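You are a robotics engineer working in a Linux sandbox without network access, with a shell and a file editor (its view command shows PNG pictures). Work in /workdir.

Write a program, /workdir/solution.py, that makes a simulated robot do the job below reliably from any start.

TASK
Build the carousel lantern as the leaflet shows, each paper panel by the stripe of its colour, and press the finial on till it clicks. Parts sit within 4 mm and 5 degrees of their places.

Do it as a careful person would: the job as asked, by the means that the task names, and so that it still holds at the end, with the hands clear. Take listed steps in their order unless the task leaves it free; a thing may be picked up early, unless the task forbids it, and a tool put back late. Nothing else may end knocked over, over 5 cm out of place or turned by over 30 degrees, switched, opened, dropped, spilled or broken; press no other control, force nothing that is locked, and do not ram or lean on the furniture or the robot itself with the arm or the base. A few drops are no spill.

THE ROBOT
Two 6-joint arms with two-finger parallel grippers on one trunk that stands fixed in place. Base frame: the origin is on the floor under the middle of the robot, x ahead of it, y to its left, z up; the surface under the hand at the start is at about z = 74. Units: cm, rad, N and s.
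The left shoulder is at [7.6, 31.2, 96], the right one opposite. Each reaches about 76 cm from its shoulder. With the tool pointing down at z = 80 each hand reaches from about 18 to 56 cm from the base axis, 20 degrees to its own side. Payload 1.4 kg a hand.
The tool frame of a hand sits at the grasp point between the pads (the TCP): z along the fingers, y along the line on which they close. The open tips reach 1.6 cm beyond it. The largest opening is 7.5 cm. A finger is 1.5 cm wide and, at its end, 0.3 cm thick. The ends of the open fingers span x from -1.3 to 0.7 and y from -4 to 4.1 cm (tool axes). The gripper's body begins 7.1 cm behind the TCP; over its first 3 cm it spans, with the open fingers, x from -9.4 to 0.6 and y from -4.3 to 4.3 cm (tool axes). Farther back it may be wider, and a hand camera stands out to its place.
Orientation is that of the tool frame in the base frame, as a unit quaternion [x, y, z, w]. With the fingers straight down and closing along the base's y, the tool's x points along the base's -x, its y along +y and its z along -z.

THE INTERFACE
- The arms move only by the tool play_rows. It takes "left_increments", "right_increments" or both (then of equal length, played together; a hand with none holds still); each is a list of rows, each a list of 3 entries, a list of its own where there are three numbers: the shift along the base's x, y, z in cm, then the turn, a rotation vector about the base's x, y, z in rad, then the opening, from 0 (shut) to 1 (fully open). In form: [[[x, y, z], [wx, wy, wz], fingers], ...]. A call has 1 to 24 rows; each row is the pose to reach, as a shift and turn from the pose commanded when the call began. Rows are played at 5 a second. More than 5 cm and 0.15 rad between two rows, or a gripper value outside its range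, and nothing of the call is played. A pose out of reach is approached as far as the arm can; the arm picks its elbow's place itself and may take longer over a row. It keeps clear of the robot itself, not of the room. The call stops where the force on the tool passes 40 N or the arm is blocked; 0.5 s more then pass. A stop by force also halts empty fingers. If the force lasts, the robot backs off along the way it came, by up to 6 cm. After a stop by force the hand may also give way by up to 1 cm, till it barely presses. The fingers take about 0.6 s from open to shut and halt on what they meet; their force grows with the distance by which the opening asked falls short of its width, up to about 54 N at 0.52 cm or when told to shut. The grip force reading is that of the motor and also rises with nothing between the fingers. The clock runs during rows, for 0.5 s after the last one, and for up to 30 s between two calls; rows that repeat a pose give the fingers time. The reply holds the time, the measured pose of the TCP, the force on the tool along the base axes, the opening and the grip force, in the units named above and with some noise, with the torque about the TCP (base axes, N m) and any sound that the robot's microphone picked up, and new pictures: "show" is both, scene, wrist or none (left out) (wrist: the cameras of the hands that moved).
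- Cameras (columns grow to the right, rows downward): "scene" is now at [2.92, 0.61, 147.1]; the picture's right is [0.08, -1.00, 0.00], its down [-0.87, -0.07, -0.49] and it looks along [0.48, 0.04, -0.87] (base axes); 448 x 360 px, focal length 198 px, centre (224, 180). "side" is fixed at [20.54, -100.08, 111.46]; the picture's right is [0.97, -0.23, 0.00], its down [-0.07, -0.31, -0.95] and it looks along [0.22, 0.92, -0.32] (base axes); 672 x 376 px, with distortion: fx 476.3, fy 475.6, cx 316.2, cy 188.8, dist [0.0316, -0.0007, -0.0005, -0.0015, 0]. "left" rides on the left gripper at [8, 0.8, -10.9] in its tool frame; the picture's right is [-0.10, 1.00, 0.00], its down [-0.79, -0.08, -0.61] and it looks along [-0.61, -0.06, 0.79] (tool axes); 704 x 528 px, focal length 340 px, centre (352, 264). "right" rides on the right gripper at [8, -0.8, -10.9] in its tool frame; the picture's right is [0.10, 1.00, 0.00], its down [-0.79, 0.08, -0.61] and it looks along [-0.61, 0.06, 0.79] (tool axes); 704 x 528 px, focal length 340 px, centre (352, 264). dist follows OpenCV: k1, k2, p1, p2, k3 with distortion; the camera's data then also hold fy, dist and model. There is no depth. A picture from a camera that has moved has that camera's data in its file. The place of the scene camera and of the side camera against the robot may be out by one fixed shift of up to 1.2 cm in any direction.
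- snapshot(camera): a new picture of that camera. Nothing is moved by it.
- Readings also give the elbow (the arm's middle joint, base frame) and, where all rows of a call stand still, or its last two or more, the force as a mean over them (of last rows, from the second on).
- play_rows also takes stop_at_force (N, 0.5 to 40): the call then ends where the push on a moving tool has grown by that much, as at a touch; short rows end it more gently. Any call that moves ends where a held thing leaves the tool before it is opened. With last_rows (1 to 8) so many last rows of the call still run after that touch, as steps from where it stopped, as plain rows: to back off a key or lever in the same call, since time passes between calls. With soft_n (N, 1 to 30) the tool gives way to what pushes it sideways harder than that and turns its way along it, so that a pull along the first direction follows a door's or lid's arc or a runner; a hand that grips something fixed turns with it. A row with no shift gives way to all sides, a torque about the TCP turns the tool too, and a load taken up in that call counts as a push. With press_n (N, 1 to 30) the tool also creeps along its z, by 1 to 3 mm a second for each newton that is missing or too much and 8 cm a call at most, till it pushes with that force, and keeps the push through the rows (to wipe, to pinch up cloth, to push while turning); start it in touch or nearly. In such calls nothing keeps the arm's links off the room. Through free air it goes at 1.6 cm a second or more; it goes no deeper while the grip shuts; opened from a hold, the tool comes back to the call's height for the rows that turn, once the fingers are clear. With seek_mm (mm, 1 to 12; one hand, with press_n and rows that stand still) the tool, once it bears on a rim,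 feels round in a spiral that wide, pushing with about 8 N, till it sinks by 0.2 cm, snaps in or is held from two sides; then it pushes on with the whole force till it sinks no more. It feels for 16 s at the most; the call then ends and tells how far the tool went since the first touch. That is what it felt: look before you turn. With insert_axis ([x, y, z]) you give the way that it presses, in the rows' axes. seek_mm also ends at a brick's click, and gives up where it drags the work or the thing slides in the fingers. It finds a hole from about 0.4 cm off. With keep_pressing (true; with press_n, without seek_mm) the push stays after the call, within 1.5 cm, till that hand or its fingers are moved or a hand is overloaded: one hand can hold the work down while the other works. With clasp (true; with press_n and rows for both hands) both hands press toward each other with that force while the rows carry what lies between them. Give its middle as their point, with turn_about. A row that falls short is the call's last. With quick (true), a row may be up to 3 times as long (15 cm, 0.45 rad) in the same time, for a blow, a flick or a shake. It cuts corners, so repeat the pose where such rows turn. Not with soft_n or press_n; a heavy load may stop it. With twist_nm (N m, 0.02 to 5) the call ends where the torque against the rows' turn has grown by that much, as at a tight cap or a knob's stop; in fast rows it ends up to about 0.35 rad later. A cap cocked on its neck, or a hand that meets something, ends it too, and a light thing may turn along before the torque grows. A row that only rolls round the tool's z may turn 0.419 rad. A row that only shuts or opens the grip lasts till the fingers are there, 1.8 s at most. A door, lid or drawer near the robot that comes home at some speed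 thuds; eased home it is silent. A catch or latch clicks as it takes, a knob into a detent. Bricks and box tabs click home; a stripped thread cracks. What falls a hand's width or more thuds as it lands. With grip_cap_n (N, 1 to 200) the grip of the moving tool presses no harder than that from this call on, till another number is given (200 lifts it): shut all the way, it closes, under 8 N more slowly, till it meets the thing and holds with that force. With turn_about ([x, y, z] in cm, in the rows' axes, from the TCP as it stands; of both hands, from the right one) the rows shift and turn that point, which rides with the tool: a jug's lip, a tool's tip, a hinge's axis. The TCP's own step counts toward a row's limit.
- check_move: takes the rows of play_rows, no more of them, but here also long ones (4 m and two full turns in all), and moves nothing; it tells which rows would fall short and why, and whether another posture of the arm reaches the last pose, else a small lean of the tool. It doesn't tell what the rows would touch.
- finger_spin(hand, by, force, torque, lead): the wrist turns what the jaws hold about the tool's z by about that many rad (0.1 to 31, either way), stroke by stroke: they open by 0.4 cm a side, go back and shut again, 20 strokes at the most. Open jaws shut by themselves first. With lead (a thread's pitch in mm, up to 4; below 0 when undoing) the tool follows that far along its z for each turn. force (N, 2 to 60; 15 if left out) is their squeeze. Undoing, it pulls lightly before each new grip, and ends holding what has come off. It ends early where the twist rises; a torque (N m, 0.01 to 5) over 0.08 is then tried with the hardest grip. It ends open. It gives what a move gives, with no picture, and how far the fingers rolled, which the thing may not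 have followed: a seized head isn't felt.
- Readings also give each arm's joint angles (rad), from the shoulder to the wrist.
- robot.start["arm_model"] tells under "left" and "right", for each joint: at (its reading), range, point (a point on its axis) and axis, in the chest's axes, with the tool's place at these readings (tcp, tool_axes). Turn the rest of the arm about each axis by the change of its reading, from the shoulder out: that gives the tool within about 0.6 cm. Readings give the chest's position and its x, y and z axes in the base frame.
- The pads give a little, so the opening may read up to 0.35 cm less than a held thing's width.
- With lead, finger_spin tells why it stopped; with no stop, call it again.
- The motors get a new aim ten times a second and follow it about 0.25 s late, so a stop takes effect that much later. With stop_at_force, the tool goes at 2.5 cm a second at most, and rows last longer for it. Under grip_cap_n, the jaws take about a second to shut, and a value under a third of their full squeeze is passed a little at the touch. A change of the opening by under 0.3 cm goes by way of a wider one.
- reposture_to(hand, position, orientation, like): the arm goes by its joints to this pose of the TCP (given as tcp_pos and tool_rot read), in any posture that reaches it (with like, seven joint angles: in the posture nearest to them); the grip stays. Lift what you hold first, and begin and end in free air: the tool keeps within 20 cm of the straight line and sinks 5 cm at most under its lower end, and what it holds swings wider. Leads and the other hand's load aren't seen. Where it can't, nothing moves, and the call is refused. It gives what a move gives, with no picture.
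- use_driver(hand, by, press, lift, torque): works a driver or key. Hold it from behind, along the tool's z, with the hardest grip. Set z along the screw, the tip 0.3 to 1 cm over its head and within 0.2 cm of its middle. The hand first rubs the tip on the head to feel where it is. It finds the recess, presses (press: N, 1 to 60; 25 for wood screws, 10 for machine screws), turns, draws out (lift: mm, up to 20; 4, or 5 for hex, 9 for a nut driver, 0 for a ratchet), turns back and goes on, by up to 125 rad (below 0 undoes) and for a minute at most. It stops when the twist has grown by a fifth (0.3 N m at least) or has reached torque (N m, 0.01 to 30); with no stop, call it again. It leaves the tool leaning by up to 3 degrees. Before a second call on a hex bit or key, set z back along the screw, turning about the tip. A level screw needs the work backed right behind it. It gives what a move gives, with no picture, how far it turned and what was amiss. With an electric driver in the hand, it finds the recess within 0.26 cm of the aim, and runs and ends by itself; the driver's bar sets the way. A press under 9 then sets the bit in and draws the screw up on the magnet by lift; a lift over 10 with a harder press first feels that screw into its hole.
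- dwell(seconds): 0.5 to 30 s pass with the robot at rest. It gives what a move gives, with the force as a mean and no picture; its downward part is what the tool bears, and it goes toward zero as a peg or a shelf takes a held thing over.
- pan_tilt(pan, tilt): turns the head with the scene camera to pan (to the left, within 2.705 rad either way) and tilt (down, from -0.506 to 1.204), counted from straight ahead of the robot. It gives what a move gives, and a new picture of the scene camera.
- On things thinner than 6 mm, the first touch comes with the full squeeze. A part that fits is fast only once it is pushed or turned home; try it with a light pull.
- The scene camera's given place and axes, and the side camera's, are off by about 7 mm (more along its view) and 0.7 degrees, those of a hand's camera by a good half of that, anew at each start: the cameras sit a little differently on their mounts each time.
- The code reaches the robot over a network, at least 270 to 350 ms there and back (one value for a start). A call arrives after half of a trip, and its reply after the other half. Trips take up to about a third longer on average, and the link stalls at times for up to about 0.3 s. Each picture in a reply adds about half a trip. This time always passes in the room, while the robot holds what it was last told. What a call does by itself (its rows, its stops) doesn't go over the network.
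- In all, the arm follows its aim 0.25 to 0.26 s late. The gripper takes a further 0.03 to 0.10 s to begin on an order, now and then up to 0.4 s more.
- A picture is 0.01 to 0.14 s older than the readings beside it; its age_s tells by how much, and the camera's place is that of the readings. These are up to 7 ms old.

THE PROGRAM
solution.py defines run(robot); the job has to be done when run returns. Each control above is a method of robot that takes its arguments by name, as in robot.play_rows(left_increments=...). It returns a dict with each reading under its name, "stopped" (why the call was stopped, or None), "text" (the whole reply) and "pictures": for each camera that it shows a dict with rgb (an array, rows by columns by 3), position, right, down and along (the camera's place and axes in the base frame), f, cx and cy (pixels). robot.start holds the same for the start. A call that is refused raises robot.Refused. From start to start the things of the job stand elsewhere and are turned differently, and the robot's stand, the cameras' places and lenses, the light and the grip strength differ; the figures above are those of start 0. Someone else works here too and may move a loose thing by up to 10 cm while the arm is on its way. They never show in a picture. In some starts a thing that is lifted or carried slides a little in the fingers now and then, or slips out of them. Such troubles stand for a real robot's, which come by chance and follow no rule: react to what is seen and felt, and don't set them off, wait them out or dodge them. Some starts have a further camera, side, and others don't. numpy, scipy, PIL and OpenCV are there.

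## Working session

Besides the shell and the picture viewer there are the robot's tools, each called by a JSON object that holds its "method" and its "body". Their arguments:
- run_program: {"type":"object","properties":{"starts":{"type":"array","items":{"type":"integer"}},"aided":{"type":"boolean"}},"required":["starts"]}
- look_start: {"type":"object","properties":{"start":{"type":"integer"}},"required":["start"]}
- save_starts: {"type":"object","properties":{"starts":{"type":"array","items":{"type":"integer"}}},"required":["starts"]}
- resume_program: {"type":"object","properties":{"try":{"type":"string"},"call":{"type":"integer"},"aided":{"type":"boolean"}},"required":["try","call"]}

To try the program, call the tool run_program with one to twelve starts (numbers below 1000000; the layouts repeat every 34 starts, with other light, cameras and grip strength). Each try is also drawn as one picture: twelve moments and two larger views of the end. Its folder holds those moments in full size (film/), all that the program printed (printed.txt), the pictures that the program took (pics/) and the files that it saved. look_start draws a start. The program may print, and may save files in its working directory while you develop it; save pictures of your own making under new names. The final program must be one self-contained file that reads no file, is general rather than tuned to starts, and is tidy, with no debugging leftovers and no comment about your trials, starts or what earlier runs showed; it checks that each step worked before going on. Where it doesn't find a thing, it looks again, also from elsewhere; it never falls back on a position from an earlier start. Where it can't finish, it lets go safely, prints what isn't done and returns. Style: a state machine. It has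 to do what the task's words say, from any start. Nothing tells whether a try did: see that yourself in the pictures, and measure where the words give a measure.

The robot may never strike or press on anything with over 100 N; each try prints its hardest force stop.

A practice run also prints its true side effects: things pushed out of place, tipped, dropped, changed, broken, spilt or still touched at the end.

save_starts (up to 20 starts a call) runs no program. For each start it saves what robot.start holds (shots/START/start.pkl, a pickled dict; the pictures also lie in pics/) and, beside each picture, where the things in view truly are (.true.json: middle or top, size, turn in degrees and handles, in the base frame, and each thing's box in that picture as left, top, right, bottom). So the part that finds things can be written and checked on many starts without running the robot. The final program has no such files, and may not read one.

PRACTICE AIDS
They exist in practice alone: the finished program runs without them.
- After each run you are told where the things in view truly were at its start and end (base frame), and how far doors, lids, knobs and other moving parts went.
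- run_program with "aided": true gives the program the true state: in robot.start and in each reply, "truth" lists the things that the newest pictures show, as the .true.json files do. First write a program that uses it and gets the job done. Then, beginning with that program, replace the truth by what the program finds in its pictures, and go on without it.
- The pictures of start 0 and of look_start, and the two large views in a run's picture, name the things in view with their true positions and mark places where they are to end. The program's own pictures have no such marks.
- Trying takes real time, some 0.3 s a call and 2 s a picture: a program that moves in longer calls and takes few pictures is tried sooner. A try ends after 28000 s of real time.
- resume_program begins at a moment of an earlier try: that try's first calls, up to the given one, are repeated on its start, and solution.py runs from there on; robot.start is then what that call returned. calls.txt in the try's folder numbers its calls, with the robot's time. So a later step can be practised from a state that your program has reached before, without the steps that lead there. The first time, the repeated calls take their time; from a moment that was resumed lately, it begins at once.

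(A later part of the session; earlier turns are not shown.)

```bash
cd /workdir && cat src/arm.py src/plan.py
```

```text
# ---------------------------------------------------------------- one arm

OPEN = 7.5
BACKLASH = np.array([3.6, 1.4, 0.4, 0.4, 1.9, 1.0]) * 1e-3
FRICTION = np.array([7.0, 21.0, 16.0, 14.0, 10.0, 9.0]) * 1e-3      # how far a joint trails its aim
JERK = np.array([1.8, 2.0, 2.5, 2.5, 2.5, 2.2]) * 1e-3              # how far it is off after a small step
SAG = np.array([1.0, 2.0, 4.0, 12.0]) * 1e-3
SLACK = 2e-3


def finger_balls():
    """Balls that fill a finger whose pad is the plane y = 0."""
    rows = []
    for z, radius in ((1.38, 0.22), (0.95, 0.22), (0.5, 0.25), (0.0, 0.25), (-0.5, 0.28), (-1.1, 0.35),
                      (-1.8, 0.5), (-2.7, 0.7), (-3.8, 0.95), (-5.0, 1.1), (-6.1, 1.15)):
        far = np.interp(z, (-5.1, -4.1, -1.8, 0.0, 1.6), (-9.5, -6.3, -3.2, -1.5, -0.6)) + radius
        count = int((0.7 - radius - far) / (1.5 * radius)) + 2
        rows += [(x, radius, z, radius) for x in np.linspace(far, 0.7 - radius, count)]
    return np.array(rows)


FINGER_BALLS = finger_balls()
PALM_BALLS = np.array([(x, y, -8.4, 1.5) for x in (-0.9, -3.2, -5.6, -7.9) for y in (-3.2, -1.1, 1.1, 3.2)]
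                      + [(-4.4, 0, -11.5, 3.2), (-4.4, 0, -14.5, 3.1), (-4.4, 0, -17.5, 3.1)]
                      + [(x, 0, -13.2 + 0.1 * x, 0.9) for x in (0.0, 1.7, 3.4, 5.1)])


def gravity_torques(hand, q):
    _, p, axes = chain(hand, q)
    centres = np.array([(p[1] + p[2]) / 2, (p[2] + p[3]) / 2, (p[3] + p[4]) / 2, p[4] - 5.3 * axes[5]])
    weights = np.array([1.5, 1.0, 0.45, 1.2]) * 0.0981
    levers = [weights[j - 1:] @ (centres[j - 1:] - p[j]) for j in range(1, 5)]
    return np.array([lever[0] * axis[1] - lever[1] * axis[0] for lever, axis in zip(levers, axes[1:])])


def moved_balls(T, balls):
    return np.column_stack([apply(T, balls[:, :3]), balls[:, 3]])


class Arm:
    """What an arm's readings mean, and how to aim it so that it truly arrives."""

    def __init__(self, rig, hand):
        self.rig, self.world, self.hand = rig, rig.world, hand
        self.world.arms.append(self)
        self.slots = self.world.reserve(self, 22)
        self.errors = np.concatenate([np.zeros(6), SAG, BACKLASH, np.zeros(6)])
        sigma = np.concatenate([[0.025, 0.035, 0.035, 0.05, 0.04, 0.05], [0.002, 0.002, 0.004, 0.008],
                                0.25 * BACKLASH + 2e-4, [SLACK] * 6])
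        self.world.covariance[self.slots, self.slots] = np.diag(sigma ** 2)
        self.camera = Body(self.world, hand + " camera")
        self.world.put(self.camera, camera_mount(hand), [0.25, 0.25, 0.5, 0.008, 0.008, 0.008], self)
        self.read = self.joints_in(rig.robot.start)
        self.aim = self.read.copy()
        self.play, self.lean = np.zeros(6), np.zeros(6)
        self.lag = np.column_stack([[0, -0.004, 0, 0, 0, 0], FRICTION])
        self.lag_doubt = np.array([np.diag([0.3 * f, 0.25 * f]) ** 2 for f in FRICTION])
        self.grip, self.opening, self.held = OPEN, OPEN, None
        self.refresh()

    # ---- as a node of the world

    def basis(self, q, play):
        G = np.zeros((6, 22))
        G[:, :6] = G[:, 16:] = np.eye(6)
        G[1:5, 6:10] = np.diag(gravity_torques(self.hand, q))
        G[:, 10:16] = -np.diag(play)
        return G

    def refresh(self):
        G = self.basis(self.read, self.play)
        self.joints = self.read + G @ self.errors
        self.tool, points, axes = chain(self.hand, self.joints)
        self.twists = np.vstack([np.cross(points, axes).T, axes.T]) @ G

    def pose(self):
        return self.tool

    def jacobian(self):
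        J = np.zeros((6, STATE_SIZE))
        J[:, self.slots] = self.twists
        return J

    def correct(self, step):
        self.errors += step[self.slots]
        self.refresh()

    def hand_balls(self, opening):
        fingers = [(FINGER_BALLS + [0, opening / 2, 0, 0]) * [1, side, 1, 1] for side in (-1, 1)]
        return np.vstack(fingers + [PALM_BALLS, [8.3, 0.8 * SIDE[self.hand], -12.2, 2.0]])

    def balls(self, q=None, local=None):
        """Balls that fill the arm, and those given in the tool's frame, with these joints."""
        T, p, axes = chain(self.hand, self.joints if q is None else q)
        links = [(*(p[1] + share * (p[2] - p[1])), 4.5) for share in (0.5, 0.75, 1.0)]
        links += [(*(p[3] + share * (p[2] + 5.0 * UP - p[3])), 4.2) for share in (0.0, 0.2, 0.4, 0.6, 0.8, 1.0)]
        links.append((*(p[4] + 7.0 * axes[4] + 0.3 * (p[3] - p[4])), 4.6))
        return np.vstack([moved_balls(T, self.hand_balls(self.opening) if local is None else local), links])

    # ---- readings

    def joints_in(self, reply):
        """The joints as read, from all that a reply tells of them."""
        q = joints_from_reading(self.hand, reply[self.hand + "_joint angles"])
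        T = forward(self.hand, q)
        turn = Rotation.from_quat(reply[self.hand + "_tool_rot"]).as_matrix()
        miss = np.concatenate([reply[self.hand + "_tcp_pos"] - T[:3, 3], rotvec(turn @ T[:3, :3].T)])
        trust = np.repeat([1 / 0.015, 1 / 0.0014], 3)
        J = jacobian(self.hand, q) * trust[:, None]
        return q + np.linalg.solve(J.T @ J + np.eye(6) / 0.0012 ** 2, J.T @ (miss * trust))

    def note(self, read, play=None):
        """Takes in a new reading; what the model cannot explain fades as the arm moves on."""
        change = read - self.read
        self.play = np.clip(self.play + change / BACKLASH, -1, 1) if play is None else play
        keep = math.exp(-np.abs(change).max() / 0.3)
        slack = slice(self.slots.stop - 6, self.slots.stop)
        P = self.world.covariance
        P[slack] *= keep
        P[:, slack] *= keep
        P[slack, slack] += np.diag((1 - keep ** 2) * SLACK ** 2 + np.minimum(0.15 * np.abs(change), 5e-4) ** 2)
        self.errors[16:] *= keep
        self.read = read
        self.refresh()

    def learn_lag(self, moved):
        for j in np.flatnonzero(moved):
            h, P = np.array([1.0, self.lean[j]]), self.lag_doubt[j]
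            gain = P @ h / (h @ P @ h + JERK[j] ** 2)
            miss = self.aim[j] - self.read[j] - h @ self.lag[j]
            self.lag[j] += gain * np.clip(miss, -FRICTION[j], FRICTION[j])
            self.lag_doubt[j] = P - np.outer(gain, h @ P)

    def lose_aim(self):
        """After a stop the robot holds where it is, which is known only to within the friction."""
        self.aim = self.read.copy()
        self.lag_doubt[:, 0, 0] += FRICTION ** 2

    # ---- moving

    def send(self, aims, **options):
        """Plays rows that aim at these joints; false if the arm was stopped or fell short."""
        for k in range(0, len(aims), 24):
            start = forward(self.hand, self.aim)
            poses = [forward(self.hand, q) for q in aims[k:k + 24]]
            rows = [[(T[:3, 3] - start[:3, 3]).tolist(), rotvec(T[:3, :3] @ start[:3, :3].T).tolist(),
                     self.grip / OPEN] for T in poses]
            reply = self.rig.call("play_rows", **{self.hand + "_increments": rows}, **options)
            self.aim = aims[k:k + 24][-1].copy()
            self.reply = reply
            if reply["stopped"] or np.abs(self.aim - self.joints_in(reply)).max() > 0.25:
                self.note(self.joints_in(reply))
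                self.lose_aim()
                return False
        return True

    def in_steps(self, aims):
        """The same aims, with rows put in between where one would be too long."""
        rows, last = [], self.aim
        for q in aims:
            A, B = forward(self.hand, last), forward(self.hand, q)
            count = int(max(distance(A, B) / 4.8, angle(A, B) / 0.144)) + 1
            rows += [last + (q - last) * (k + 1) / count for k in range(count)]
            last = q
        return rows

    def follow(self, path, rest=1, free=True):
        """Takes the true joints along a path, a row for each point, leading each joint by its friction."""
        aims, last, play = [], self.joints, self.play.copy()
        edge, stretch = last.copy(), np.zeros(6)
        for q in path:
            going = np.abs(q - edge) > 0.0015
            lean = np.where(going, np.sign(q - edge), self.lean)
            stretch = np.where(lean == self.lean, stretch, 0.0) + np.abs(q - last)
            edge = np.where(going, q, edge)
            play, self.lean, last = np.where(going, lean, play), lean, q
            aims.append(q - self.basis(q, play) @ self.errors + self.lag[:, 0] + self.lag[:, 1] * lean)
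        before = self.read
        if not self.send(self.in_steps(aims) + [aims[-1]] * rest):
            return False
        read = self.joints_in(self.reply)
        self.note(read, np.where(stretch > 0.012, play, np.clip(self.play + (read - before) / BACKLASH, -1, 1)))
        self.lag_doubt += np.diag([1.0, 0.5]) * (FRICTION[:, None, None] * 0.25) ** 2 * np.abs(read - before).max()
        if free:
            self.learn_lag(stretch > 0.012)
        return True

    def line(self, goal, step=1.0, start=None):
        """The joints along a straight way of the tool, or None if it leaves the arm's reach."""
        start = self.tool if start is None else start
        count = int(max(distance(start, goal) / step, angle(start, goal) / (0.04 * step))) + 1
        path = [inverse(self.hand, between(start, goal, (k + 1) / count)) for k in range(count)]
        return path if min(map(joint_margin, path)) > 0.0 else None

    def glide(self, goal, step=1.0, **options):
        path = self.line(goal, step)
        return path is not None and self.follow(path, **options)

    def nudge(self, change, free=True):
        """Moves some joints by small steps, and eases the push on the others so that they stay."""
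        moving = np.abs(change) > 1e-5
        lean = np.where(moving, np.sign(change), self.lean)
        aim = self.read + change + BACKLASH * (lean - self.play) + self.lag[:, 0] + self.lag[:, 1] * lean
        further = self.aim + lean * np.minimum(np.abs(change), 0.002)
        aim = np.where((lean == self.lean) & ((further - aim) * lean > 0), further, aim)
        ease = 0.6 * self.lag[:, 1]
        calm = self.read + self.lag[:, 0] + np.clip(self.aim - self.read - self.lag[:, 0], -ease, ease)
        self.lean = lean
        aim = np.where(moving, aim, calm)
        if not self.send(self.in_steps([(self.aim + aim) / 2, aim]) + [aim]):
            return False
        self.note(self.joints_in(self.reply))
        if free:
            self.learn_lag(moving)
        return True

    def miss(self, point, goal, tolerance):
        """How far a frame that rides on the tool is from its goal, and what each joint does about it."""
        here = self.tool @ point
        weigh = np.kron(np.eye(2), goal[:3, :3].T) / np.asarray(tolerance, float)[:, None]
        J = jacobian(self.hand, self.joints)
        J[:3] -= hat(here[:3, 3] - self.tool[:3, 3]) @ J[3:]
        return weigh @ np.concatenate([goal[:3, 3] - here[:3, 3], rotvec(goal[:3, :3] @ here[:3, :3].T)]), weigh @ J

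    def settle(self, point, goal, tolerance, tries=8):
        """Steps the joints that help most until the frame is within the tolerance (in the goal's axes)."""
        for _ in range(tries):
            error, J = self.miss(point, goal, tolerance)
            if error @ error <= 1.0:
                return True
            best = None
            for used in itertools.product((0.0, 1.0), repeat=6):
                A = J * used
                change = np.linalg.solve(A.T @ A + np.eye(6) / 0.06 ** 2, A.T @ error)
                risk = np.square(A).sum(0) @ (JERK ** 2 + np.square(0.1 * change))
                cost = np.square(error - A @ change).sum() + risk + np.square(change / 0.06).sum()
                if any(used) and (best is None or cost < best[0]):
                    best = cost, change
            if not self.nudge(best[1]):
                return False
        error, _ = self.miss(point, goal, tolerance)
        return error @ error <= 1.0

    def fingers(self, width, force=None):
        """Opens or shuts the grip to this width, with the arm at rest."""
        self.grip = min(width, OPEN)
        options = {} if force is None else {"grip_cap_n": force}
        if self.send([self.aim] * (4 if width == 0.0 else 2), **options):
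            self.note(self.joints_in(self.reply))


class Rig:
    """The robot with its two arms and its cameras."""

    def __init__(self, robot):
        self.robot, self.world = robot, World()
        self.arms = [Arm(self, hand) for hand in HANDS]
        self.head = Body(self.world, "scene camera")
        self.heard = ""

    def call(self, name, **arguments):
        reply = getattr(self.robot, name)(**arguments)
        self.heard += " ".join(line for line in reply["text"].splitlines() if "click" in line)
        for arm in self.arms:
            arm.opening = float(reply[arm.hand + "_opening"])
            if arm.hand + "_increments" not in arguments:
                read = arm.joints_in(reply)
                if distance(forward(arm.hand, read), forward(arm.hand, arm.read)) > 0.06:
                    arm.note(read)
        return reply

    def other(self, arm):
        return self.arms[1 - self.arms.index(arm)]

    def look(self, arm):
        data = self.robot.snapshot(camera=arm.hand)["pictures"][arm.hand]
        read = inverse(arm.hand, camera_pose(data) @ inv(camera_mount(arm.hand)))
        if read is not None and np.abs(read - arm.read).max() < 0.05:
            arm.note(read)
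        rail = [(0.3, y, z) for y in np.linspace(-3, 3, 13) for z in (-7.6, -8.2, -8.8)]
        return Picture(self.world, arm.camera, data, apply(arm.tool, rail))

    def look_from_above(self):
        data = self.robot.snapshot(camera="scene")["pictures"]["scene"]
        self.world.put(self.head, camera_pose(data), [0.5, 0.5, 0.8, 0.012, 0.012, 0.012])
        slab = [(x, y, 86.0) for x in range(6, 15, 2) for y in range(-16, 17, 4)]
        return Picture(self.world, self.head, data, np.array(slab))


# ---------------------------------------------------------------- keeping clear of things

SAFE = 1.6


def shape_balls(shape):
    """Balls that roughly fill a shape's solids."""
    rows = []
    for *centre, hx, hy, hz, is_round in shape.solids:
        half = np.array([hx, hy, hz])
        radius = max(half.min(), 0.2)
        spans = np.maximum(half - radius, 0.0)
        steps = [np.linspace(-s, s, int(math.ceil(2 * s / max(1.4 * radius, 1.2) - 0.01)) + 1) for s in spans]
        points = np.array(list(itertools.product(*steps)))
        if is_round:
            points[:, :2] *= np.minimum(1.0, spans[0] / (np.hypot(*points[:, :2].T) + 1e-9))[:, None]
        rows.append(np.column_stack([points + centre, np.full(len(points), radius)]))
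    return np.vstack(rows)


class Room:
    """The room that one arm has, with a given opening of its grip and what it carries."""

    def __init__(self, arm, opening=None, load=None, ignore=(), partner=None, extra=()):
        self.arm = arm
        things = [b for b in arm.world.things() if not b.rides_on(arm) and b not in ignore]
        self.solids = Solids([(b.shape, b.pose()) for b in things] + list(extra))
        self.local = arm.hand_balls(arm.opening if opening is None else opening)
        if load is not None:
            self.local = np.vstack([self.local, moved_balls(load[1], shape_balls(load[0]))])
        self.partner = arm.rig.other(arm).balls() if partner is None else partner

    @classmethod
    def now(cls, arm, **options):
        return cls(arm, load=None if arm.held is None else (arm.held.shape, arm.held.local), **options)

    def gap(self, q):
        if joint_margin(q) < 0.02:
            return -9.0
        balls = self.arm.balls(q, self.local)
        gap = self.solids.gap(balls)
        if len(self.partner):
            apart = cdist(balls[:, :3], self.partner[:, :3]) - balls[:, 3:] - self.partner[:, 3]
            gap = min(gap, float(apart.min()) - 1.2)
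        return gap

    def gap_at(self, *tools):
        return min(self.gap(inverse(self.arm.hand, T)) for T in tools)

    @staticmethod
    def span(a, b):
        """At most how far anything on the arm travels between two postures."""
        return float(np.linalg.norm((b - a) * [55, 55, 50, 36, 30, 16]))

    def is_free(self, a, b, ends):
        length, done = self.span(a, b), 0.0
        while done < length:
            q = a + (b - a) * done / length
            need = min([SAFE] + [gap - 0.15 + 0.12 * self.span(q, end) for end, gap in ends])
            gap = self.gap(q)
            if gap < need:
                return False
            done += max(1.0, gap - 0.5)
        return True

    def route(self, start, goal):
        """Postures to go by in straight joint moves (two random trees that meet), or None."""
        ends = [(q, min(self.gap(q), SAFE)) for q in (start, goal)]
        if self.is_free(start, goal, ends):
            return [start, goal]
        trees = [[[start]], [[goal]]]
        for attempt in range(500):
            grown, waiting = trees[attempt % 2], trees[1 - attempt % 2]
            if attempt < 6:
                branch = grown[0]
                T = forward(self.arm.hand, branch[0])
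                q = inverse(self.arm.hand, shifted(T, (5 * UP, -6 * T[:3, 2], 10 * UP)[attempt // 2]))
            else:
                branch = grown[RANDOM.integers(len(grown))]
                q = branch[-1] + RANDOM.normal(size=6) * [0.2, 0.2, 0.25, 0.3, 0.25, 0.4] * RANDOM.uniform(0.2, 1.3)
            if self.gap(q) > min(SAFE, ends[attempt % 2][1]) and self.is_free(branch[-1], q, ends):
                grown.append(branch + [q])
                for far in sorted(waiting, key=lambda b: self.span(b[-1], q))[:3]:
                    if self.is_free(q, far[-1], ends):
                        way = grown[-1] + far[::-1]
                        return self.shortened(way[::-1] if attempt % 2 else way, ends)
        return None

    def shortened(self, way, ends):
        for _ in range(3):
            k = 1
            while k < len(way) - 1:
                nearer = (way[k - 1] + 2 * way[k] + way[k + 1]) / 4
                if self.is_free(way[k - 1], way[k + 1], ends):
                    del way[k]
                    continue
                if self.is_free(way[k - 1], nearer, ends) and self.is_free(nearer, way[k + 1], ends):
                    way[k] = nearer
                k += 1
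        return way

    def paced(self, way):
        """A point for each row along a route: slower near things, at corners and at the ends."""
        path = []
        for a, b in zip(way, way[1:]):
            A, B = forward(self.arm.hand, a), forward(self.arm.hand, b)
            length = max(distance(A, B), 0.6 * self.span(a, b), 32 * angle(A, B), 1e-3)
            done = 0.0
            while done < length:
                room = self.gap(a + (b - a) * done / length)
                done += min(4.3, 1.2 + 1.2 * max(room, 0.0), 1.5 + done, 0.8 + 0.55 * (length - done))
                path.append(a + (b - a) * min(done / length, 1.0))
        return path


def viewpoint(hand, target, reach, azimuth, slant, offside):
    """The tool pose whose camera sees the target from this far, this much off the fingers' direction."""
    ray = np.array([math.sin(slant) * math.cos(azimuth), math.sin(slant) * math.sin(azimuth), -math.cos(slant)])
    R = down(azimuth, slant - offside)
    return pose(target - reach * ray - R @ camera_mount(hand)[:3, 3], R)


def strain(q):
    """A cost for postures near the joints' ends or with the arm stretched out."""
    margin = joint_margin(q)
    return math.inf if margin < 0.05 else 6.0 * max(0.0, 0.3 - margin) ** 2 / 0.09


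def share_in_sight(arm, q, points, solids, partner):
    """The share of these points that the arm's camera would see from this posture."""
    camera = forward(arm.hand, q) @ arm.camera.local
    seen, eye = apply(inv(camera), points), camera[:3, 3]
    balls = np.vstack([arm.balls(q), partner])
    balls = balls[np.linalg.norm(balls[:, :3] - eye, axis=1) > balls[:, 3] + 2.5]
    framed = (np.abs(seen[:, :2]) < seen[:, 2:] * [0.95, 0.7]).all(1)
    return float(np.mean(framed & ~balls_hide(balls, points, eye, 0.4) & ~solids.hide(points, eye, 0.0)))


def best_view(arm, points, reach, wish, through=(), partner=None, extra=()):
    """A free posture from which the camera sees these points; `wish` prices its azimuth and slant."""
    room = Room.now(arm, partner=partner, extra=extra)
    solids = Solids([(b.shape, b.pose()) for b in arm.world.things() if b not in through])
    options = []
    for azimuth, slant in itertools.product(np.arange(-180, 180, 15) * DEGREE, np.arange(12, 85, 9) * DEGREE):
        price = wish(azimuth, slant)
        for scale, offside in itertools.product((0.85, 1.0, 1.2, 1.45, 1.8), (8, 22, 36)) if price < 12 else ():
            q = inverse(arm.hand, viewpoint(arm.hand, points.mean(0), scale * reach, azimuth, slant, offside * DEGREE))
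            if strain(q) < math.inf:
                options.append((price + strain(q) + 3 * abs(math.log(scale)) + 0.01 * room.span(q, arm.joints), q))
    best, best_cost = None, math.inf
    for cost, q in sorted(options, key=lambda option: option[0]):
        if cost >= best_cost:
            break
        if room.gap(q) > SAFE + 0.4:
            cost += 8 * (1 - share_in_sight(arm, q, points, solids, room.partner))
            if cost < best_cost:
                best, best_cost = q, cost
    return best


def liking(azimuth=None, slant=45 * DEGREE, weight=1.0):
    """A wish for views from about this direction."""
    def price(a, s):
        off = 0.0 if azimuth is None else wrap(a - azimuth)
        return weight * (np.square(off / 0.5) + np.square((s - slant) / 0.3))
    return price
```

```bash
cd /workdir && cat src/debug.py src/ex6.py off.py t2.py dry.py tt.py mos.py
```

```text
def overlay(pic,bodies,sc=2,crop=None,text='',flip=True):
    im=cv2.resize((np.clip(pic.rgb[:,:,::-1],0,1)*255).astype(np.uint8),None,fx=sc,fy=sc,interpolation=cv2.INTER_CUBIC)
    U=[]
    for b in bodies:
        o=pic.outline(b,inv(pic.camera.pose())@b.pose())
        if len(o.uv)==0: continue
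        o.match(.7);U.append(o.uv)
        for (u,v),m,s,w,st in zip((o.uv+.5)*sc,o.miss,o.sure,o.weight,o.step):
            c=(255,255,255) if w<.5*min(st,5) else (255,255,0) if abs(m)<.9 and s>.5 else (255,0,255)
            im[int(v),int(u)]=c
            if sc<=2: im[int(v),min(int(u)+1,im.shape[1]-1)]=c
    if crop=='auto' and U:
        U=np.vstack(U);lo=np.maximum(U.min(0)-15,0).astype(int);hi=(U.max(0)+15).astype(int);crop=(*lo,*hi)
    if crop is not None and crop!='auto': im=im[int(crop[1]*sc):int(crop[3]*sc),int(crop[0]*sc):int(crop[2]*sc)]
    if flip: im=im[::-1,::-1]
    im=np.ascontiguousarray(im);cv2.putText(im,text,(3,12),0,.45,(0,255,255),1)
    return im
def tile(ims,out,W=1800):
    rows=[[]];w=0
    for i in ims:
        if w+i.shape[1]>W and rows[-1]: rows.append([]);w=0
        rows[-1].append(i);w+=i.shape[1]
    R=[]
    for r in rows:
        H=max(i.shape[0] for i in r);R.append(np.hstack([cv2.copyMakeBorder(i,0,H-i.shape[0],0,2,0) for i in r]))
    W=max(r.shape[1] for r in R);cv2.imwrite(out,np.vstack([cv2.copyMakeBorder(r,0,2,0,W-r.shape[1],0) for r in R]))
def from_truth(world,things):
    B={};g=lambda n:[t for t in things if t['name']==n]
    def mk(name,shape,T,sig,parent=None):
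        b=B[name]=Body(world,name,shape);world.put(b,T,sig,parent);return b
    P=lambda t,z,dy=90:pose([*t['centre'][:2],z],rot_z((t['yaw']+dy)*DEGREE))
    mk('base',base_shape(),P(g('lantern base')[0],BASE_TOP),[.1,.1,.005,1e-4,1e-4,.01])
    sp=g('bamboo spindle')[0];R=P(sp,BOARD_TOP)@pose([-8.7,11.5,0])
    rack=mk('rack',rack_shape(),R,[.3,.3,.02,1e-3,1e-3,.02])
    for k in range(4):
        mk(f'post{k}',post_shape(),pose([-8.7+5.8*k,BAR_Y,BAR_TOP]),[.04,.04,.03,.004,.004,.02],rack)
        mk(RACK_ORDER[k],panel_shape(RACK_ORDER[k]),pose([-8.7+5.8*k,8.5,0]),[.08,.1,.02,.002,.03,.01],rack)
    mk('spindle',spindle_shape(),pose([8.7,-11.5,2.0]),[.04,.04,.1,.005,.005,.001],rack)
    for k,t in enumerate(g('tea light')): mk(f'light{k}',light_shape(),P(t,t['centre'][2]-.9),[.2,.2,.1,.003+t['tilt']*.012,.003+t['tilt']*.012,.001])
    for t in g('carp carousel'): mk('carousel',carousel_shape(),P(t,t['centre'][2]+.9),[.2,.2,.3,.06,.06,.001])
    for t in g('top frame'): mk('frame',frame_shape(),P(t,75.7),[.2,.2,.2,.04,.04,.02])
    for t in g('lotus finial'): mk('finial',finial_shape(),P(t,t['centre'][2]-2),[.2,.2,.1,.005,.005,.001])
    return B
import pickle as _pk, os as _os
_LOG=open('log.txt','a')
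_T=[0.0];_N=[0]
def log(*a):
    with np.printoptions(precision=2,suppress=True,linewidth=200):
        print('%5.0f'%_T[0],*[('%.2f'%x if isinstance(x,float) else x) for x in a],file=_LOG,flush=True)
def dump_state(rig):
    w=rig.world
    return dict(P=w.covariance.astype('f8'),arms=[dict(errors=a.errors.copy(),read=a.read,play=a.play,opening=a.opening,aim=a.aim,lag=a.lag.copy(),lean=a.lean,grip=a.grip,held=a.held and a.held.name) for a in rig.arms],
        bodies=[(n.name,None if n.parent is None else getattr(n.parent,'name',None) or n.parent.hand,n.local,n.slots.start) for n in w.nodes if isinstance(n,Body)])
def instrument(robot):
    class Spy:
        Refused=getattr(robot,'Refused',Exception);start=robot.start;rig=None;calls=0
        def __getattr__(s,name):
            def f(**k):
                r=getattr(robot,name)(**k);s.calls+=1
                if 't' in r: _T[0]=r['t']
                if name=='snapshot': s.data=r['pictures'][k['camera']];s.cam=k['camera'];s.truth=r.get('truth')
                else:
                    ex=[l for l in r['text'].split('\n') if l and not l.startswith(('left_','right_','chest','head','t:','right joints','left joints'))]
                    if ex or r.get('stopped'): log('NOTE call',s.calls,name,ex,r.get('stopped'))
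                return r
            return f
    spy=Spy();init=Picture.__init__;loc=Picture.locate
    def pinit(self,world,*a):
        init(self,world,*a);_N[0]+=1;self.n=_N[0]
        cv2.imwrite('p%03d.png'%self.n,np.asarray(spy.data['rgb'])[:,:,::-1])
        _pk.dump(dict(cam=spy.cam,data={k:v for k,v in spy.data.items() if k!='rgb'},state=dump_state(world.arms[0].rig),call=spy.calls,truth=spy.truth),open('p%03d.pkl'%self.n,'wb'))
        log('PIC',self.n,spy.cam,'call',spy.calls)
    def ploc(self,body,*a,**k):
        M=inv(self.camera.pose())@body.pose();f=loc(self,body,*a,**k);d=unscrew(inv(M)@inv(self.camera.pose())@body.pose())
        if f is not None: log('    see',body.name,f,'mm',10*d[:3],'deg',np.degrees(d[3:]))
        return f
    Picture.__init__=pinit;Picture.locate=ploc
    return spy

def travel(arm,T,grip=None):
    if grip is not None and abs(grip-arm.grip)>.01: arm.fingers(grip)
    room=Room.now(arm);q=inverse(arm.hand,T);g=room.gap(q)
    if g<0.1: log('travel: goal blocked',g);return False
    way=room.route(arm.joints,q)
    if way is None: log('no route');return False
    ok=arm.follow(room.paced(way),rest=2);log('travel',arm.hand,len(way),'gap',g,'err',10*(arm.tool[:3,3]-T[:3,3]),ok);return ok
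def view(arm,P,d,az,el,beta,bodies):
    q=best_view(arm,np.array(P,float)+beta*np.array([[1,1,0],[1,-1,0],[-1,1,0],[-1,-1,0],[0,0,0.]]),d,liking(az*DEGREE,el*DEGREE),through=bodies)
    if q is None or not travel(arm,forward(arm.hand,q)): log('no view');return
    p=arm.rig.look(arm)
    for b in bodies: p.locate(b,.45)
def settle(arm,point,goal,tol,tries=8):
    for k in range(tries):
        e=inv(goal)@arm.tool@point;log('  settle mm',10*e[:3,3],'deg',np.degrees(rotvec(e[:3,:3])))
        if arm.settle(point,goal,tol,0): return True
        arm.settle(point,goal,tol,1)
def pick(arm,b,G,width,lift,refs,back=5):
    rig=arm.rig;w=rig.world
    travel(arm,b.pose()@G@pose([0,0,-back]),width+2.4);p=rig.look(arm)
    for r in refs+[b]: p.locate(r,.45)
    arm.glide(b.pose()@G,.7);settle(arm,np.eye(4),b.pose()@G,[.2,.07,.2,.02,.04,.03])
    p=rig.look(arm)
    for r in refs+[b]: p.locate(r,.45)
    settle(arm,np.eye(4),b.pose()@G,[.2,.07,.2,.02,.04,.03])
    arm.fingers(0.0);log('grip',arm.opening,arm.reply[arm.hand+'_grasp_force'])
    w.attach(b,arm);arm.held=b;w.loosen(b,[.08,.08,.08,.015,.02,.015],arm.tool)
    rig.look(arm).locate(b,.4)
    arm.glide(shifted(arm.tool,lift*UP),.5);w.loosen(b,[.03,.02,.05,.005,.02,.005],arm.tool)
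    rig.look(arm).locate(b,.4);log('held',unscrew(inv(G)@inv(b.local)))
def setup(robot):
    import time
    spy=instrument(robot);rig=Rig(spy);w=rig.world;L,R=rig.arms
    for a in rig.arms: 
        a.follow(Room(a).paced([a.joints,inverse(a.hand,pose([13,53*SIDE[a.hand],101],down(1.2*SIDE[a.hand],.2)))]))
    spy.pan_tilt(pan=0.0,tilt=1.05);rig.look_from_above();T=spy.truth;T=T['things'] if isinstance(T,dict) else T
    B=from_truth(w,T);rx,ry=B['rack'].pose()[:2,3]
    f=Body(w,'furniture',blocks_shape(((12,-90,60),(110,70,74)),((-9,-46,80),(16,46,86.6)),((-3,-3,86),(3,3,150)),((1.5,25.5,86),(10.5,34.5,100)),((1.5,-34.5,86),(10.5,-25.5,100)),((rx-12,ry+27.5,60),(120,ry+40,150)),((rx+22,ry+15,96),(120,ry+30,140))));w.put(f,np.eye(4),[0]*6)
    lf=Body(w,'leaflet',blocks_shape(((0,-22,0),(1,22,32))));w.put(lf,pose([rx+20.5,ry-27,74],rot_y(.49)),[0]*6)
    base=B['base'];P=base.pose()[:3,3]
    for a in rig.arms:
        s=SIDE[a.hand]
        for d,az,el,be in ((34,-45*s,40,8),(27,-85*s,45,8),(27,-10*s,35,8)): view(a,P,d,az,el,be,[base])
        travel(a,pose([22,32*s,99],down(0,.2)))
    return rig,B
def run(robot):
    rig,B=setup(robot);w=rig.world;L,R=rig.arms;base,rack=B['base'],B['rack'];RP=rack.pose()[:3,3]
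    posts=[B[f'post{k}'] for k in range(4)];pan=[B[c] for c in RACK_ORDER]
    for d,az,el,be in ((32,50,55,8),(26,85,62,8),(24,65,40,8)): view(R,RP+[0,-3,5],d,az,el,be,[base,rack]+posts+pan+[B['spindle']])
    view(R,B['spindle'].pose()[:3,3]+3*UP,15,50,55,1,[base,rack,B['spindle']])
    for n in ('carousel','frame','finial'):
        for d,az,el,be in ((20,0,25,4),(17,-30 if n!='frame' else 20,65,3)): view(R,B[n].pose()[:3,3],d,az,el,be,[base,B[n]])
    travel(R,pose([22,-32,99],down(0,.2)))
    for d,az,el,be in ((32,-5,35,8),(24,-30,50,8),(22,5,60,6)): view(L,RP+[-3,3,6],d,az,el,be,[base,rack]+posts+pan+[B['spindle']])
    view(L,B['light1'].pose()[:3,3],17,-60,30,2,[rack,B['light0'],B['light1']])
    b=posts[0];pick(L,b,pose([0,0,9],down(0,30*DEGREE)),1.8,3.0,[rack])
    goal=base.pose()@pose([-7,7,0]);travel(L,shifted(goal,7*UP)@inv(b.local))
    p=rig.look(L);p.locate(base);p.locate(b,.4)
    for d,az,el in ((17,60,75),(15,95,70)): view(R,goal[:3,3]+6*UP,d,az,el,1,[base,b])
    view(R,goal[:3,3]+2*UP,22,85,60,2,[base,b])
    L.glide(shifted(base.pose()@pose([-7,7,0]),2.8*UP)@inv(b.local),.7)
    for k in range(3):
        for a in (L,R):
            p=rig.look(a);p.locate(base);p.locate(b,.4)
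        log('doubt mm',10*np.sqrt(np.diag(w.doubt(base,b))))
        settle(L,b.local@pose([0,0,-2]),base.pose()@pose([-7,7,.3]),[.035,.035,.15,.015,.015,.02],10)
# offline helpers: load the modules, rebuild the world from truth, overlay drawing
import pickle,json,glob,sys,time
SRC=''.join(open(f'/workdir/src/{m}.py').read() for m in 'geom kin shapes world vision arm'.split())
exec(compile(SRC,'SRC','exec'))
exec(open('/workdir/src/debug.py').read())
np.set_printoptions(precision=3,suppress=True,linewidth=170)
class Stub:
    def __init__(s,start): s.start=start
    def snapshot(s,camera): return {'pictures':{camera:s.pic}}
def loadlog(run):
    log,calls=pickle.load(open(f'{run}/log.pkl','rb'))
    for i,l in enumerate(log): l['pic']['rgb']=cv2.imread(f'{run}/x{i:03d}.png')[:,:,::-1]
    return log
def show(rig,l):
    for a in rig.arms:
        q=a.joints_in(l['read']);a.opening=l['read'][a.hand+'_opening']
        if abs(q-a.read).max()>.005: a.note(q,np.clip((inverse(a.hand,l['cmd'][a.hand])-q)/.004,-1,1))
    rig.robot.pic=l['pic'];return rig.look(rig.arms[HANDS.index(l['cam'])])
def shape_for(name):
    if name in RACK_ORDER: return panel_shape(name)
    n=name.rstrip('0123456789 ')
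    return globals()[n+'_shape']() if n+'_shape' in globals() else None
def reload(run,n,start=None):
    d=pickle.load(open(f'{run}/p{n:03d}.pkl','rb'));st=d['state']
    rig=Rig(Stub(pickle.load(open('/workdir/shots/0/start.pkl','rb'))));w=rig.world
    B={b.name:b for b in w.nodes if isinstance(b,Body)};B.update({a.hand:a for a in rig.arms})
    for name,par,loc,slot in st['bodies']:
        if name not in B: B[name]=Body(w,name,shape_for(name))
        assert B[name].slots.start==slot
    for name,par,loc,slot in st['bodies']: B[name].parent=B.get(par);B[name].local=loc
    for a,s in zip(rig.arms,st['arms']):
        for k,v in s.items(): setattr(a,k,v)
        a.held=B.get(s['held']);a.refresh()
    w.covariance=st['P'].copy();data=dict(d['data'],rgb=cv2.imread(f'{run}/p{n:03d}.png')[:,:,::-1]);rig.robot.pic=data
    pic=rig.look_from_above() if d['cam']=='scene' else rig.look(B[d['cam']])
    pic.truth=d['truth'];return pic,B
def zoom(pic,P,half,sc,bodies=(),text=''):
    uv=pic.project(apply(inv(pic.camera.pose()),np.array(P)));hx,hy=(half,half) if np.isscalar(half) else half
    c=(max(int(uv[0]-hx),0),max(int(uv[1]-hy),0),int(uv[0]+hx),int(uv[1]+hy));return overlay(pic,bodies,sc,c,text,pic.camera.name!='scene camera')
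exec(open('off.py').read())
r='runs/009_start0';ims=[]
for n in (26,27,30):
    p,B=reload(r,n);p.locate(B['base']);p.locate(B['post0']);ims.append(zoom(p,apply(B['post0'].pose(),[0,0,-1]),(45,50),6,[B['post0']] if n!=27 else [],str(n)))
p,B=reload(r,10);p.locate(B['rack']);p.locate(B['spindle']);ims.append(zoom(p,apply(B['spindle'].pose(),[0,0,4]),(70,130),3,[B['spindle'],B['rack']]))
p,B=reload(r,16);p.locate(B['base']);p.locate(B['finial'],.2);ims.append(zoom(p,apply(B['finial'].pose(),[0,0,2]),(50,60),5,[B['finial']]))
p,B=reload(r,12);p.locate(B['carousel'],.2);ims.append(zoom(p,apply(B['carousel'].pose(),[0,0,-1]),(125,100),3,[B['carousel']]))
tile(ims,'v/a.png')
# dry run with an ideal fake robot (pictures are blank)
import pickle,sys,os,json,numpy as np
g={};exec(compile(open('/workdir/solution.py').read(),'/workdir/solution.py','exec'),g)
sys.path.insert(0,'/workdir');import tt
s=int(sys.argv[1]);st=pickle.load(open(f'shots/{s}/start.pkl','rb'));TH=tt.things(s)
os.makedirs('/tmp/dry',exist_ok=True);os.chdir('/tmp/dry');g['_LOG']=open('log.txt','w')
Rot=g['Rotation']
class R:
    start=st;Refused=ValueError
    def __init__(r): r.T={h:g['pose'](st[h+'_tcp_pos'],Rot.from_quat(st[h+'_tool_rot']).as_matrix()) for h in g['HANDS']};r.o=dict(left=7.5,right=7.5);r.t=0
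    def rep(r):
        d=dict(st,text='',stopped=None,t=r.t)
        for h,T in r.T.items():
            q=g['inverse'](h,T);S=g['SIDE'][h]
            d.update({h+'_tcp_pos':T[:3,3],h+'_tool_rot':Rot.from_matrix(T[:3,:3]).as_quat(),h+'_joint angles':[-S*q[0],q[1],0,q[2],q[3],S*q[4]+np.pi/2,S*q[5]],h+'_opening':r.o[h]})
        return d
    def play_rows(r,**k):
        for h in r.T:
            rows=k.get(h+'_increments')
            if rows:
                C=r.T[h];P=C;assert len(rows)<=24
                for a,b,c in rows:
                    T=g['pose'](C[:3,3]+a,g['rot'](b)@C[:3,:3]);assert g['distance'](P,T)<=5 and g['angle'](P,T)<=.15,(g['distance'](P,T),g['angle'](P,T));P=T
                r.T[h]=T;r.o[h]=max(c*7.5,.4);r.t+=.2*len(rows)+.85
        return r.rep()
    def pan_tilt(r,**k): return r.rep()
    def snapshot(r,camera):
        p=dict(st['pictures'][camera])
        if camera!='scene':
            C=r.T[camera]@g['camera_mount'](camera);p.update(position=C[:3,3],right=C[:3,0],down=C[:3,1],along=C[:3,2],rgb=p['rgb']*0+90)
        r.t+=.5;return dict(pictures={camera:p},truth=TH,text='')
g['run'](R())
import json,glob,pickle
def things(s):
    out={}
    for c in ['scene','right','left','side']:
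        try: d=json.load(open(f'shots/{s}/pics/000_{c}.true.json'))
        except: continue
        for t in d['things']:
            out[(t['name'],tuple(t['centre']))]=t
    return list(out.values())
if __name__=='__main__':
  for s in range(34):
    T=things(s)
    st=pickle.load(open(f'shots/{s}/start.pkl','rb'))
    def f(n): return ' '.join('(%.0f,%.0f,%.1f y%.0f t%d)'%(*t['centre'],t['yaw'],t['tilt']) for t in T if t['name']==n)
    print(s,'base',f('lantern base'),'board',f('bamboo board'),'tea',f('tea light'),'car',f('carp carousel'),'top',f('top frame'),'fin',f('lotus finial'), len(T))
  print(set(t['name'] for s in range(34) for t in things(s)))
import sys,cv2,numpy as np
# mos.py out cols scale rot files...
out,cols,sc,r=sys.argv[1],int(sys.argv[2]),float(sys.argv[3]),int(sys.argv[4])
ims=[]
for f in sys.argv[5:]:
    crop=None
    if ':' in f: f,c=f.split(':');crop=list(map(int,c.split(',')))
    i=cv2.imread(f)
    if r: i=cv2.rotate(i,cv2.ROTATE_180)
    if crop: i=i[crop[1]:crop[3],crop[0]:crop[2]]
    i=cv2.resize(i,None,fx=sc,fy=sc,interpolation=cv2.INTER_CUBIC if sc>1 else cv2.INTER_AREA)
    cv2.putText(i,f.split('/')[-1][:-4],(3,12),0,.45,(255,0,255),1)
    ims.append(i)
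H=max(i.shape[0] for i in ims);W=max(i.shape[1] for i in ims)
ims=[cv2.copyMakeBorder(i,0,H-i.shape[0],0,W-i.shape[1],0) for i in ims]
while len(ims)%cols: ims.append(ims[0]*0)
cv2.imwrite(out,np.vstack([np.hstack(ims[k:k+cols]) for k in range(0,len(ims),cols)]))
```

View /workdir/start0/pics/000_scene.png

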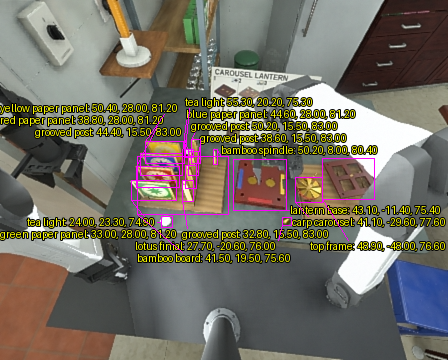

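```bash
cd /workdir && ls runs/009_start0 runs/009_start0/film | head -100; cat shots/0/pics/*scene*.true.json | head -c 3000
```

```text
runs/009_start0:
calls.txt
film
film.png
log.txt
p001.pkl
p001.png
p002.pkl
p002.png
p003.pkl
p003.png
p004.pkl
p004.png
p005.pkl
p005.png
p006.pkl
p006.png
p007.pkl
p007.png
p008.pkl
p008.png
p009.pkl
p009.png
p010.pkl
p010.png
p011.pkl
p011.png
p012.pkl
p012.png
p013.pkl
p013.png
p014.pkl
p014.png
p015.pkl
p015.png
p016.pkl
p016.png
p017.pkl
p017.png
p018.pkl
p018.png
p019.pkl
p019.png
p020.pkl
p020.png
p021.pkl
p021.png
p022.pkl
p022.png
p023.pkl
p023.png
p024.pkl
p024.png
p025.pkl
p025.png
p026.pkl
p026.png
p027.pkl
p027.png
p028.pkl
p028.png
p029.pkl
p029.png
p030.pkl
p030.png
p031.pkl
p031.png
p032.pkl
p032.png
p033.pkl
p033.png
p034.pkl
p034.png
pics
printed.txt
solution.py

runs/009_start0/film:
00_0s.png
01_9s.png
02_21s.png
03_33s.png
04_54s.png
05_72s.png
06_92s.png
07_107s.png
08_132s.png
09_149s.png
10_176s.png
11_189s.png
{"time_s": 0.0, "things": [{"name": "lantern base", "centre": [43.1, -11.4, 75.4], "size": [20.0, 20.0, 2.8], "yaw": -94.0, "tilt": 0, "foot_top_z": [74.0, 76.8], "box": [233, 159, 286, 210]}, {"name": "grooved post", "centre": [32.8, 15.5, 83.0], "size": [1.8, 1.8, 16.3], "yaw": -90.0, "tilt": 0, "foot_top_z": [74.9, 91.2], "box": [182, 180, 193, 201]}, {"name": "grooved post", "centre": [38.6, 15.5, 83.0], "size": [1.8, 1.8, 16.3], "yaw": -90.0, "tilt": 0, "foot_top_z": [74.9, 91.2], "box": [185, 165, 196, 188]}, {"name": "grooved post", "centre": [44.4, 15.5, 83.0], "size": [1.8, 1.8, 16.3], "yaw": -90.0, "tilt": 0, "foot_top_z": [74.9, 91.2], "box": [188, 151, 198, 175]}, {"name": "grooved post", "centre": [50.2, 15.5, 83.0], "size": [1.8, 1.8, 16.3], "yaw": -90.0, "tilt": 0, "foot_top_z": [74.9, 91.2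], "box": [191, 139, 200, 163]}, {"name": "green paper panel", "centre": [33.0, 28.0, 81.2], "size": [13.1, 0.4, 12.8], "yaw": -90.0, "tilt": 1, "foot_top_z": [74.8, 87.6], "box": [131, 180, 176, 200]}, {"name": "red paper panel", "centre": [38.8, 28.0, 81.2], "size": [13.1, 0.4, 12.8], "yaw": -90.0, "tilt": 1, "foot_top_z": [74.8, 87.6], "box": [136, 166, 179, 187]}, {"name": "blue paper panel", "centre": [44.6, 28.0, 81.2], "size": [13.1, 0.4, 12.8], "yaw": -90.0, "tilt": 1, "foot_top_z": [74.8, 87.6], "box": [140, 153, 182, 175]}, {"name": "yellow paper panel", "centre": [50.4, 28.0, 81.2], "size": [13.1, 0.4, 12.8], "yaw": -90.0, "tilt": 1, "foot_top_z": [74.8, 87.6], "box": [145, 141, 184, 163]}, {"name": "tea light", "centre": [55.3, 20.2, 75.3], "size": [3.6, 3.6, 1.8], "yaw": -96.0, "tilt": 17, "foot_top_z": [73.9, 76.8], "box": [185, 149, 193, 157]}, {"name": "tea light", "centre": [24.0, 23.3, 74.9], "size": [3.6, 3.6, 1.8], "yaw": 148.0, "tilt": 0, "foot_top_z": [74.0, 75.8], "box": [161, 216, 172, 227]}, {"name": "bamboo spindle", "centre": [50.2, 8.0, 80.4], "size": [1.6, 1.6, 11.1], "yaw": -90.0, "tilt": 0, "foot_top_z": [74.9, 86.0], "box": [213, 149, 217, 164]}, {"name": "carp carousel", "centre": [41.1, -29.6, 77.6], "size": [9.4, 9.4, 5.7], "yaw": -97.0, "tilt": 0, "foot_top_z": [74.8, 80.5], "box": [295, 177, 322, 202]}, {"name": "top frame", "centre": [48.9, -48.0, 76.6], "size": [16.8, 16.8, 1.8], "yaw": 105.0, "tilt": 0, "foot_top_z": [75.7, 77.5], "box": [322, 158, 374, 199]}, {"name": "lotus finial", "centre": [27.7, -20.6, 76.0], "size": [2.8, 2.8, 4.0], "yaw": 179.0, "tilt": 0, "foot_top_z": [74.0, 78.0], "box": [282, 217, 291, 225]}, {"name": "bamboo board", "centre": [41.5, 19.5, 75.6], "size": [33.0, 25.0, 3.3], "yaw": -90.0, "tilt": 0, "foot_top_z":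 [74.0, 77.3], "box": [137, 156, 228, 214]}]}
```

```bash
cd /workdir && python mos.py v/a.png 3 0.85 1 runs/009_start0/p007.png runs/009_start0/p008.png runs/009_start0/p010.png runs/009_start0/p017.png runs/009_start0/p018.png runs/009_start0/p019.png
```

```text
(no output)
```

View /workdir/v/a.png

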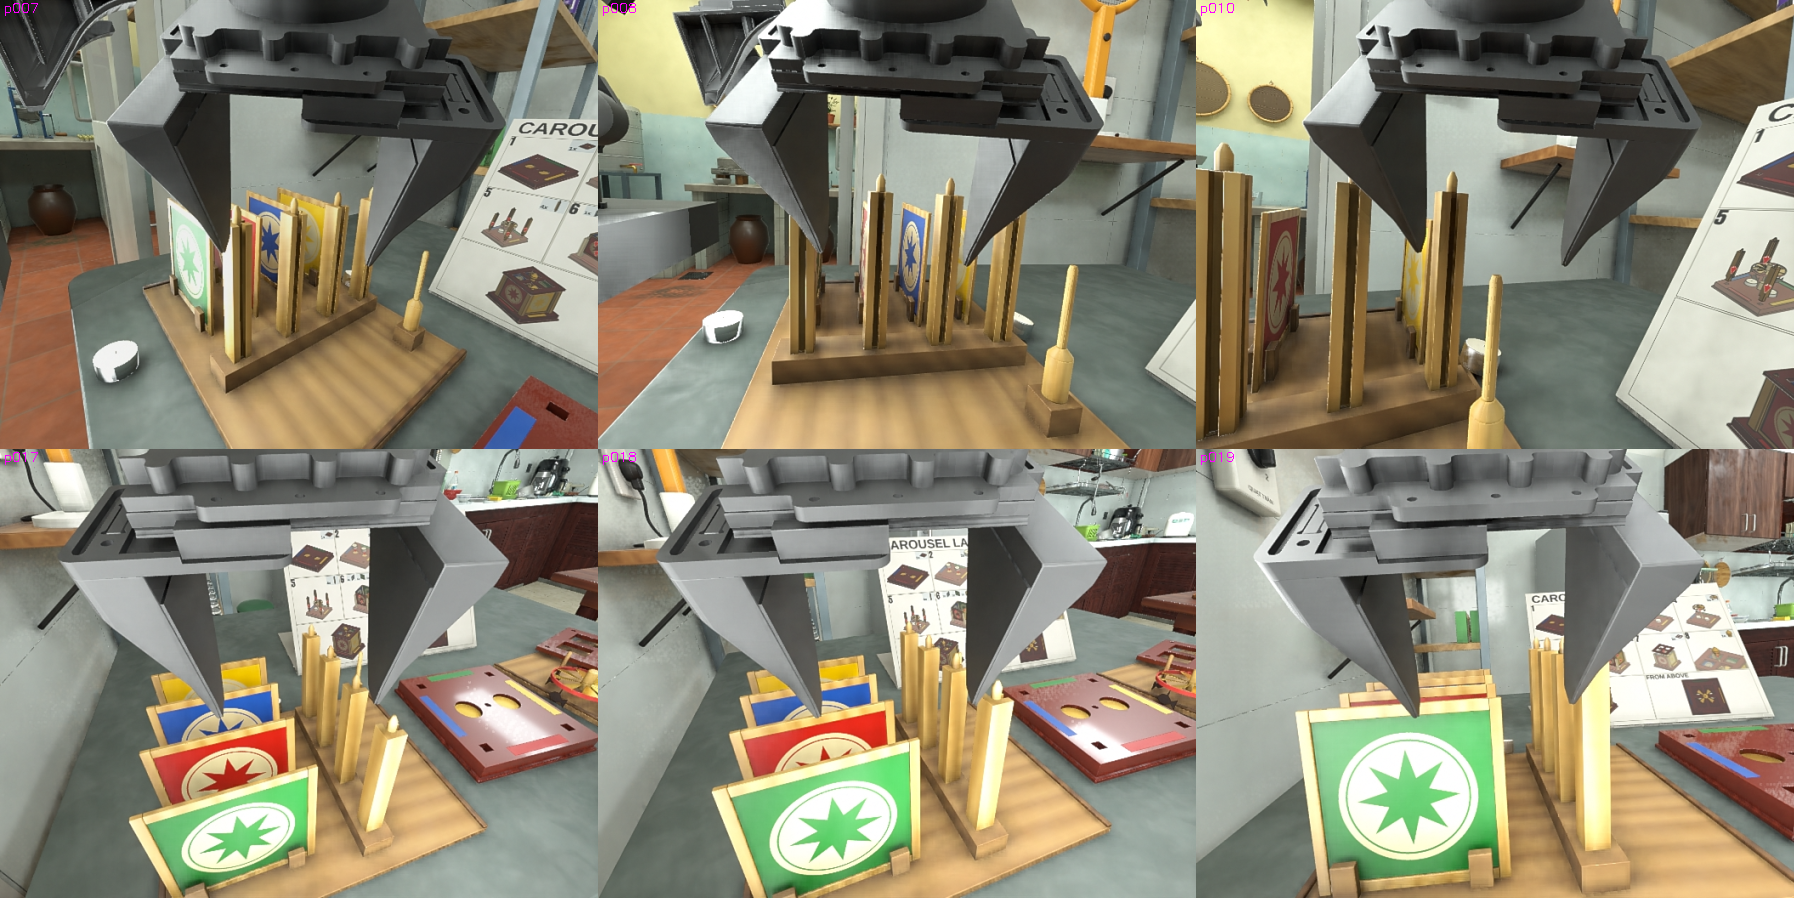

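```bash
cd /workdir && python - <<'E'
import re
s=open('src/debug.py').read()
s=s.replace("""            im[int(v),int(u)]=c
            if sc<=2: im[int(v),min(int(u)+1,im.shape[1]-1)]=c
""","""            im[int(v):int(v)+(2 if sc>2 else 1),int(u):int(u)+2]=c
""")
open('src/debug.py','w').write(s)
E
python mos.py v/a.png 3 2.6 1 runs/009_start0/p007.png:160,290,390,528 runs/009_start0/p007.png:380,280,610,528 runs/009_start0/p008.png:190,290,420,528 runs/009_start0/p010.png:0,280,230,528  runs/009_start0/p018.png:400,300,630,528 runs/009_start0/p019.png:290,300,520,528
```

```text
(no output)
```

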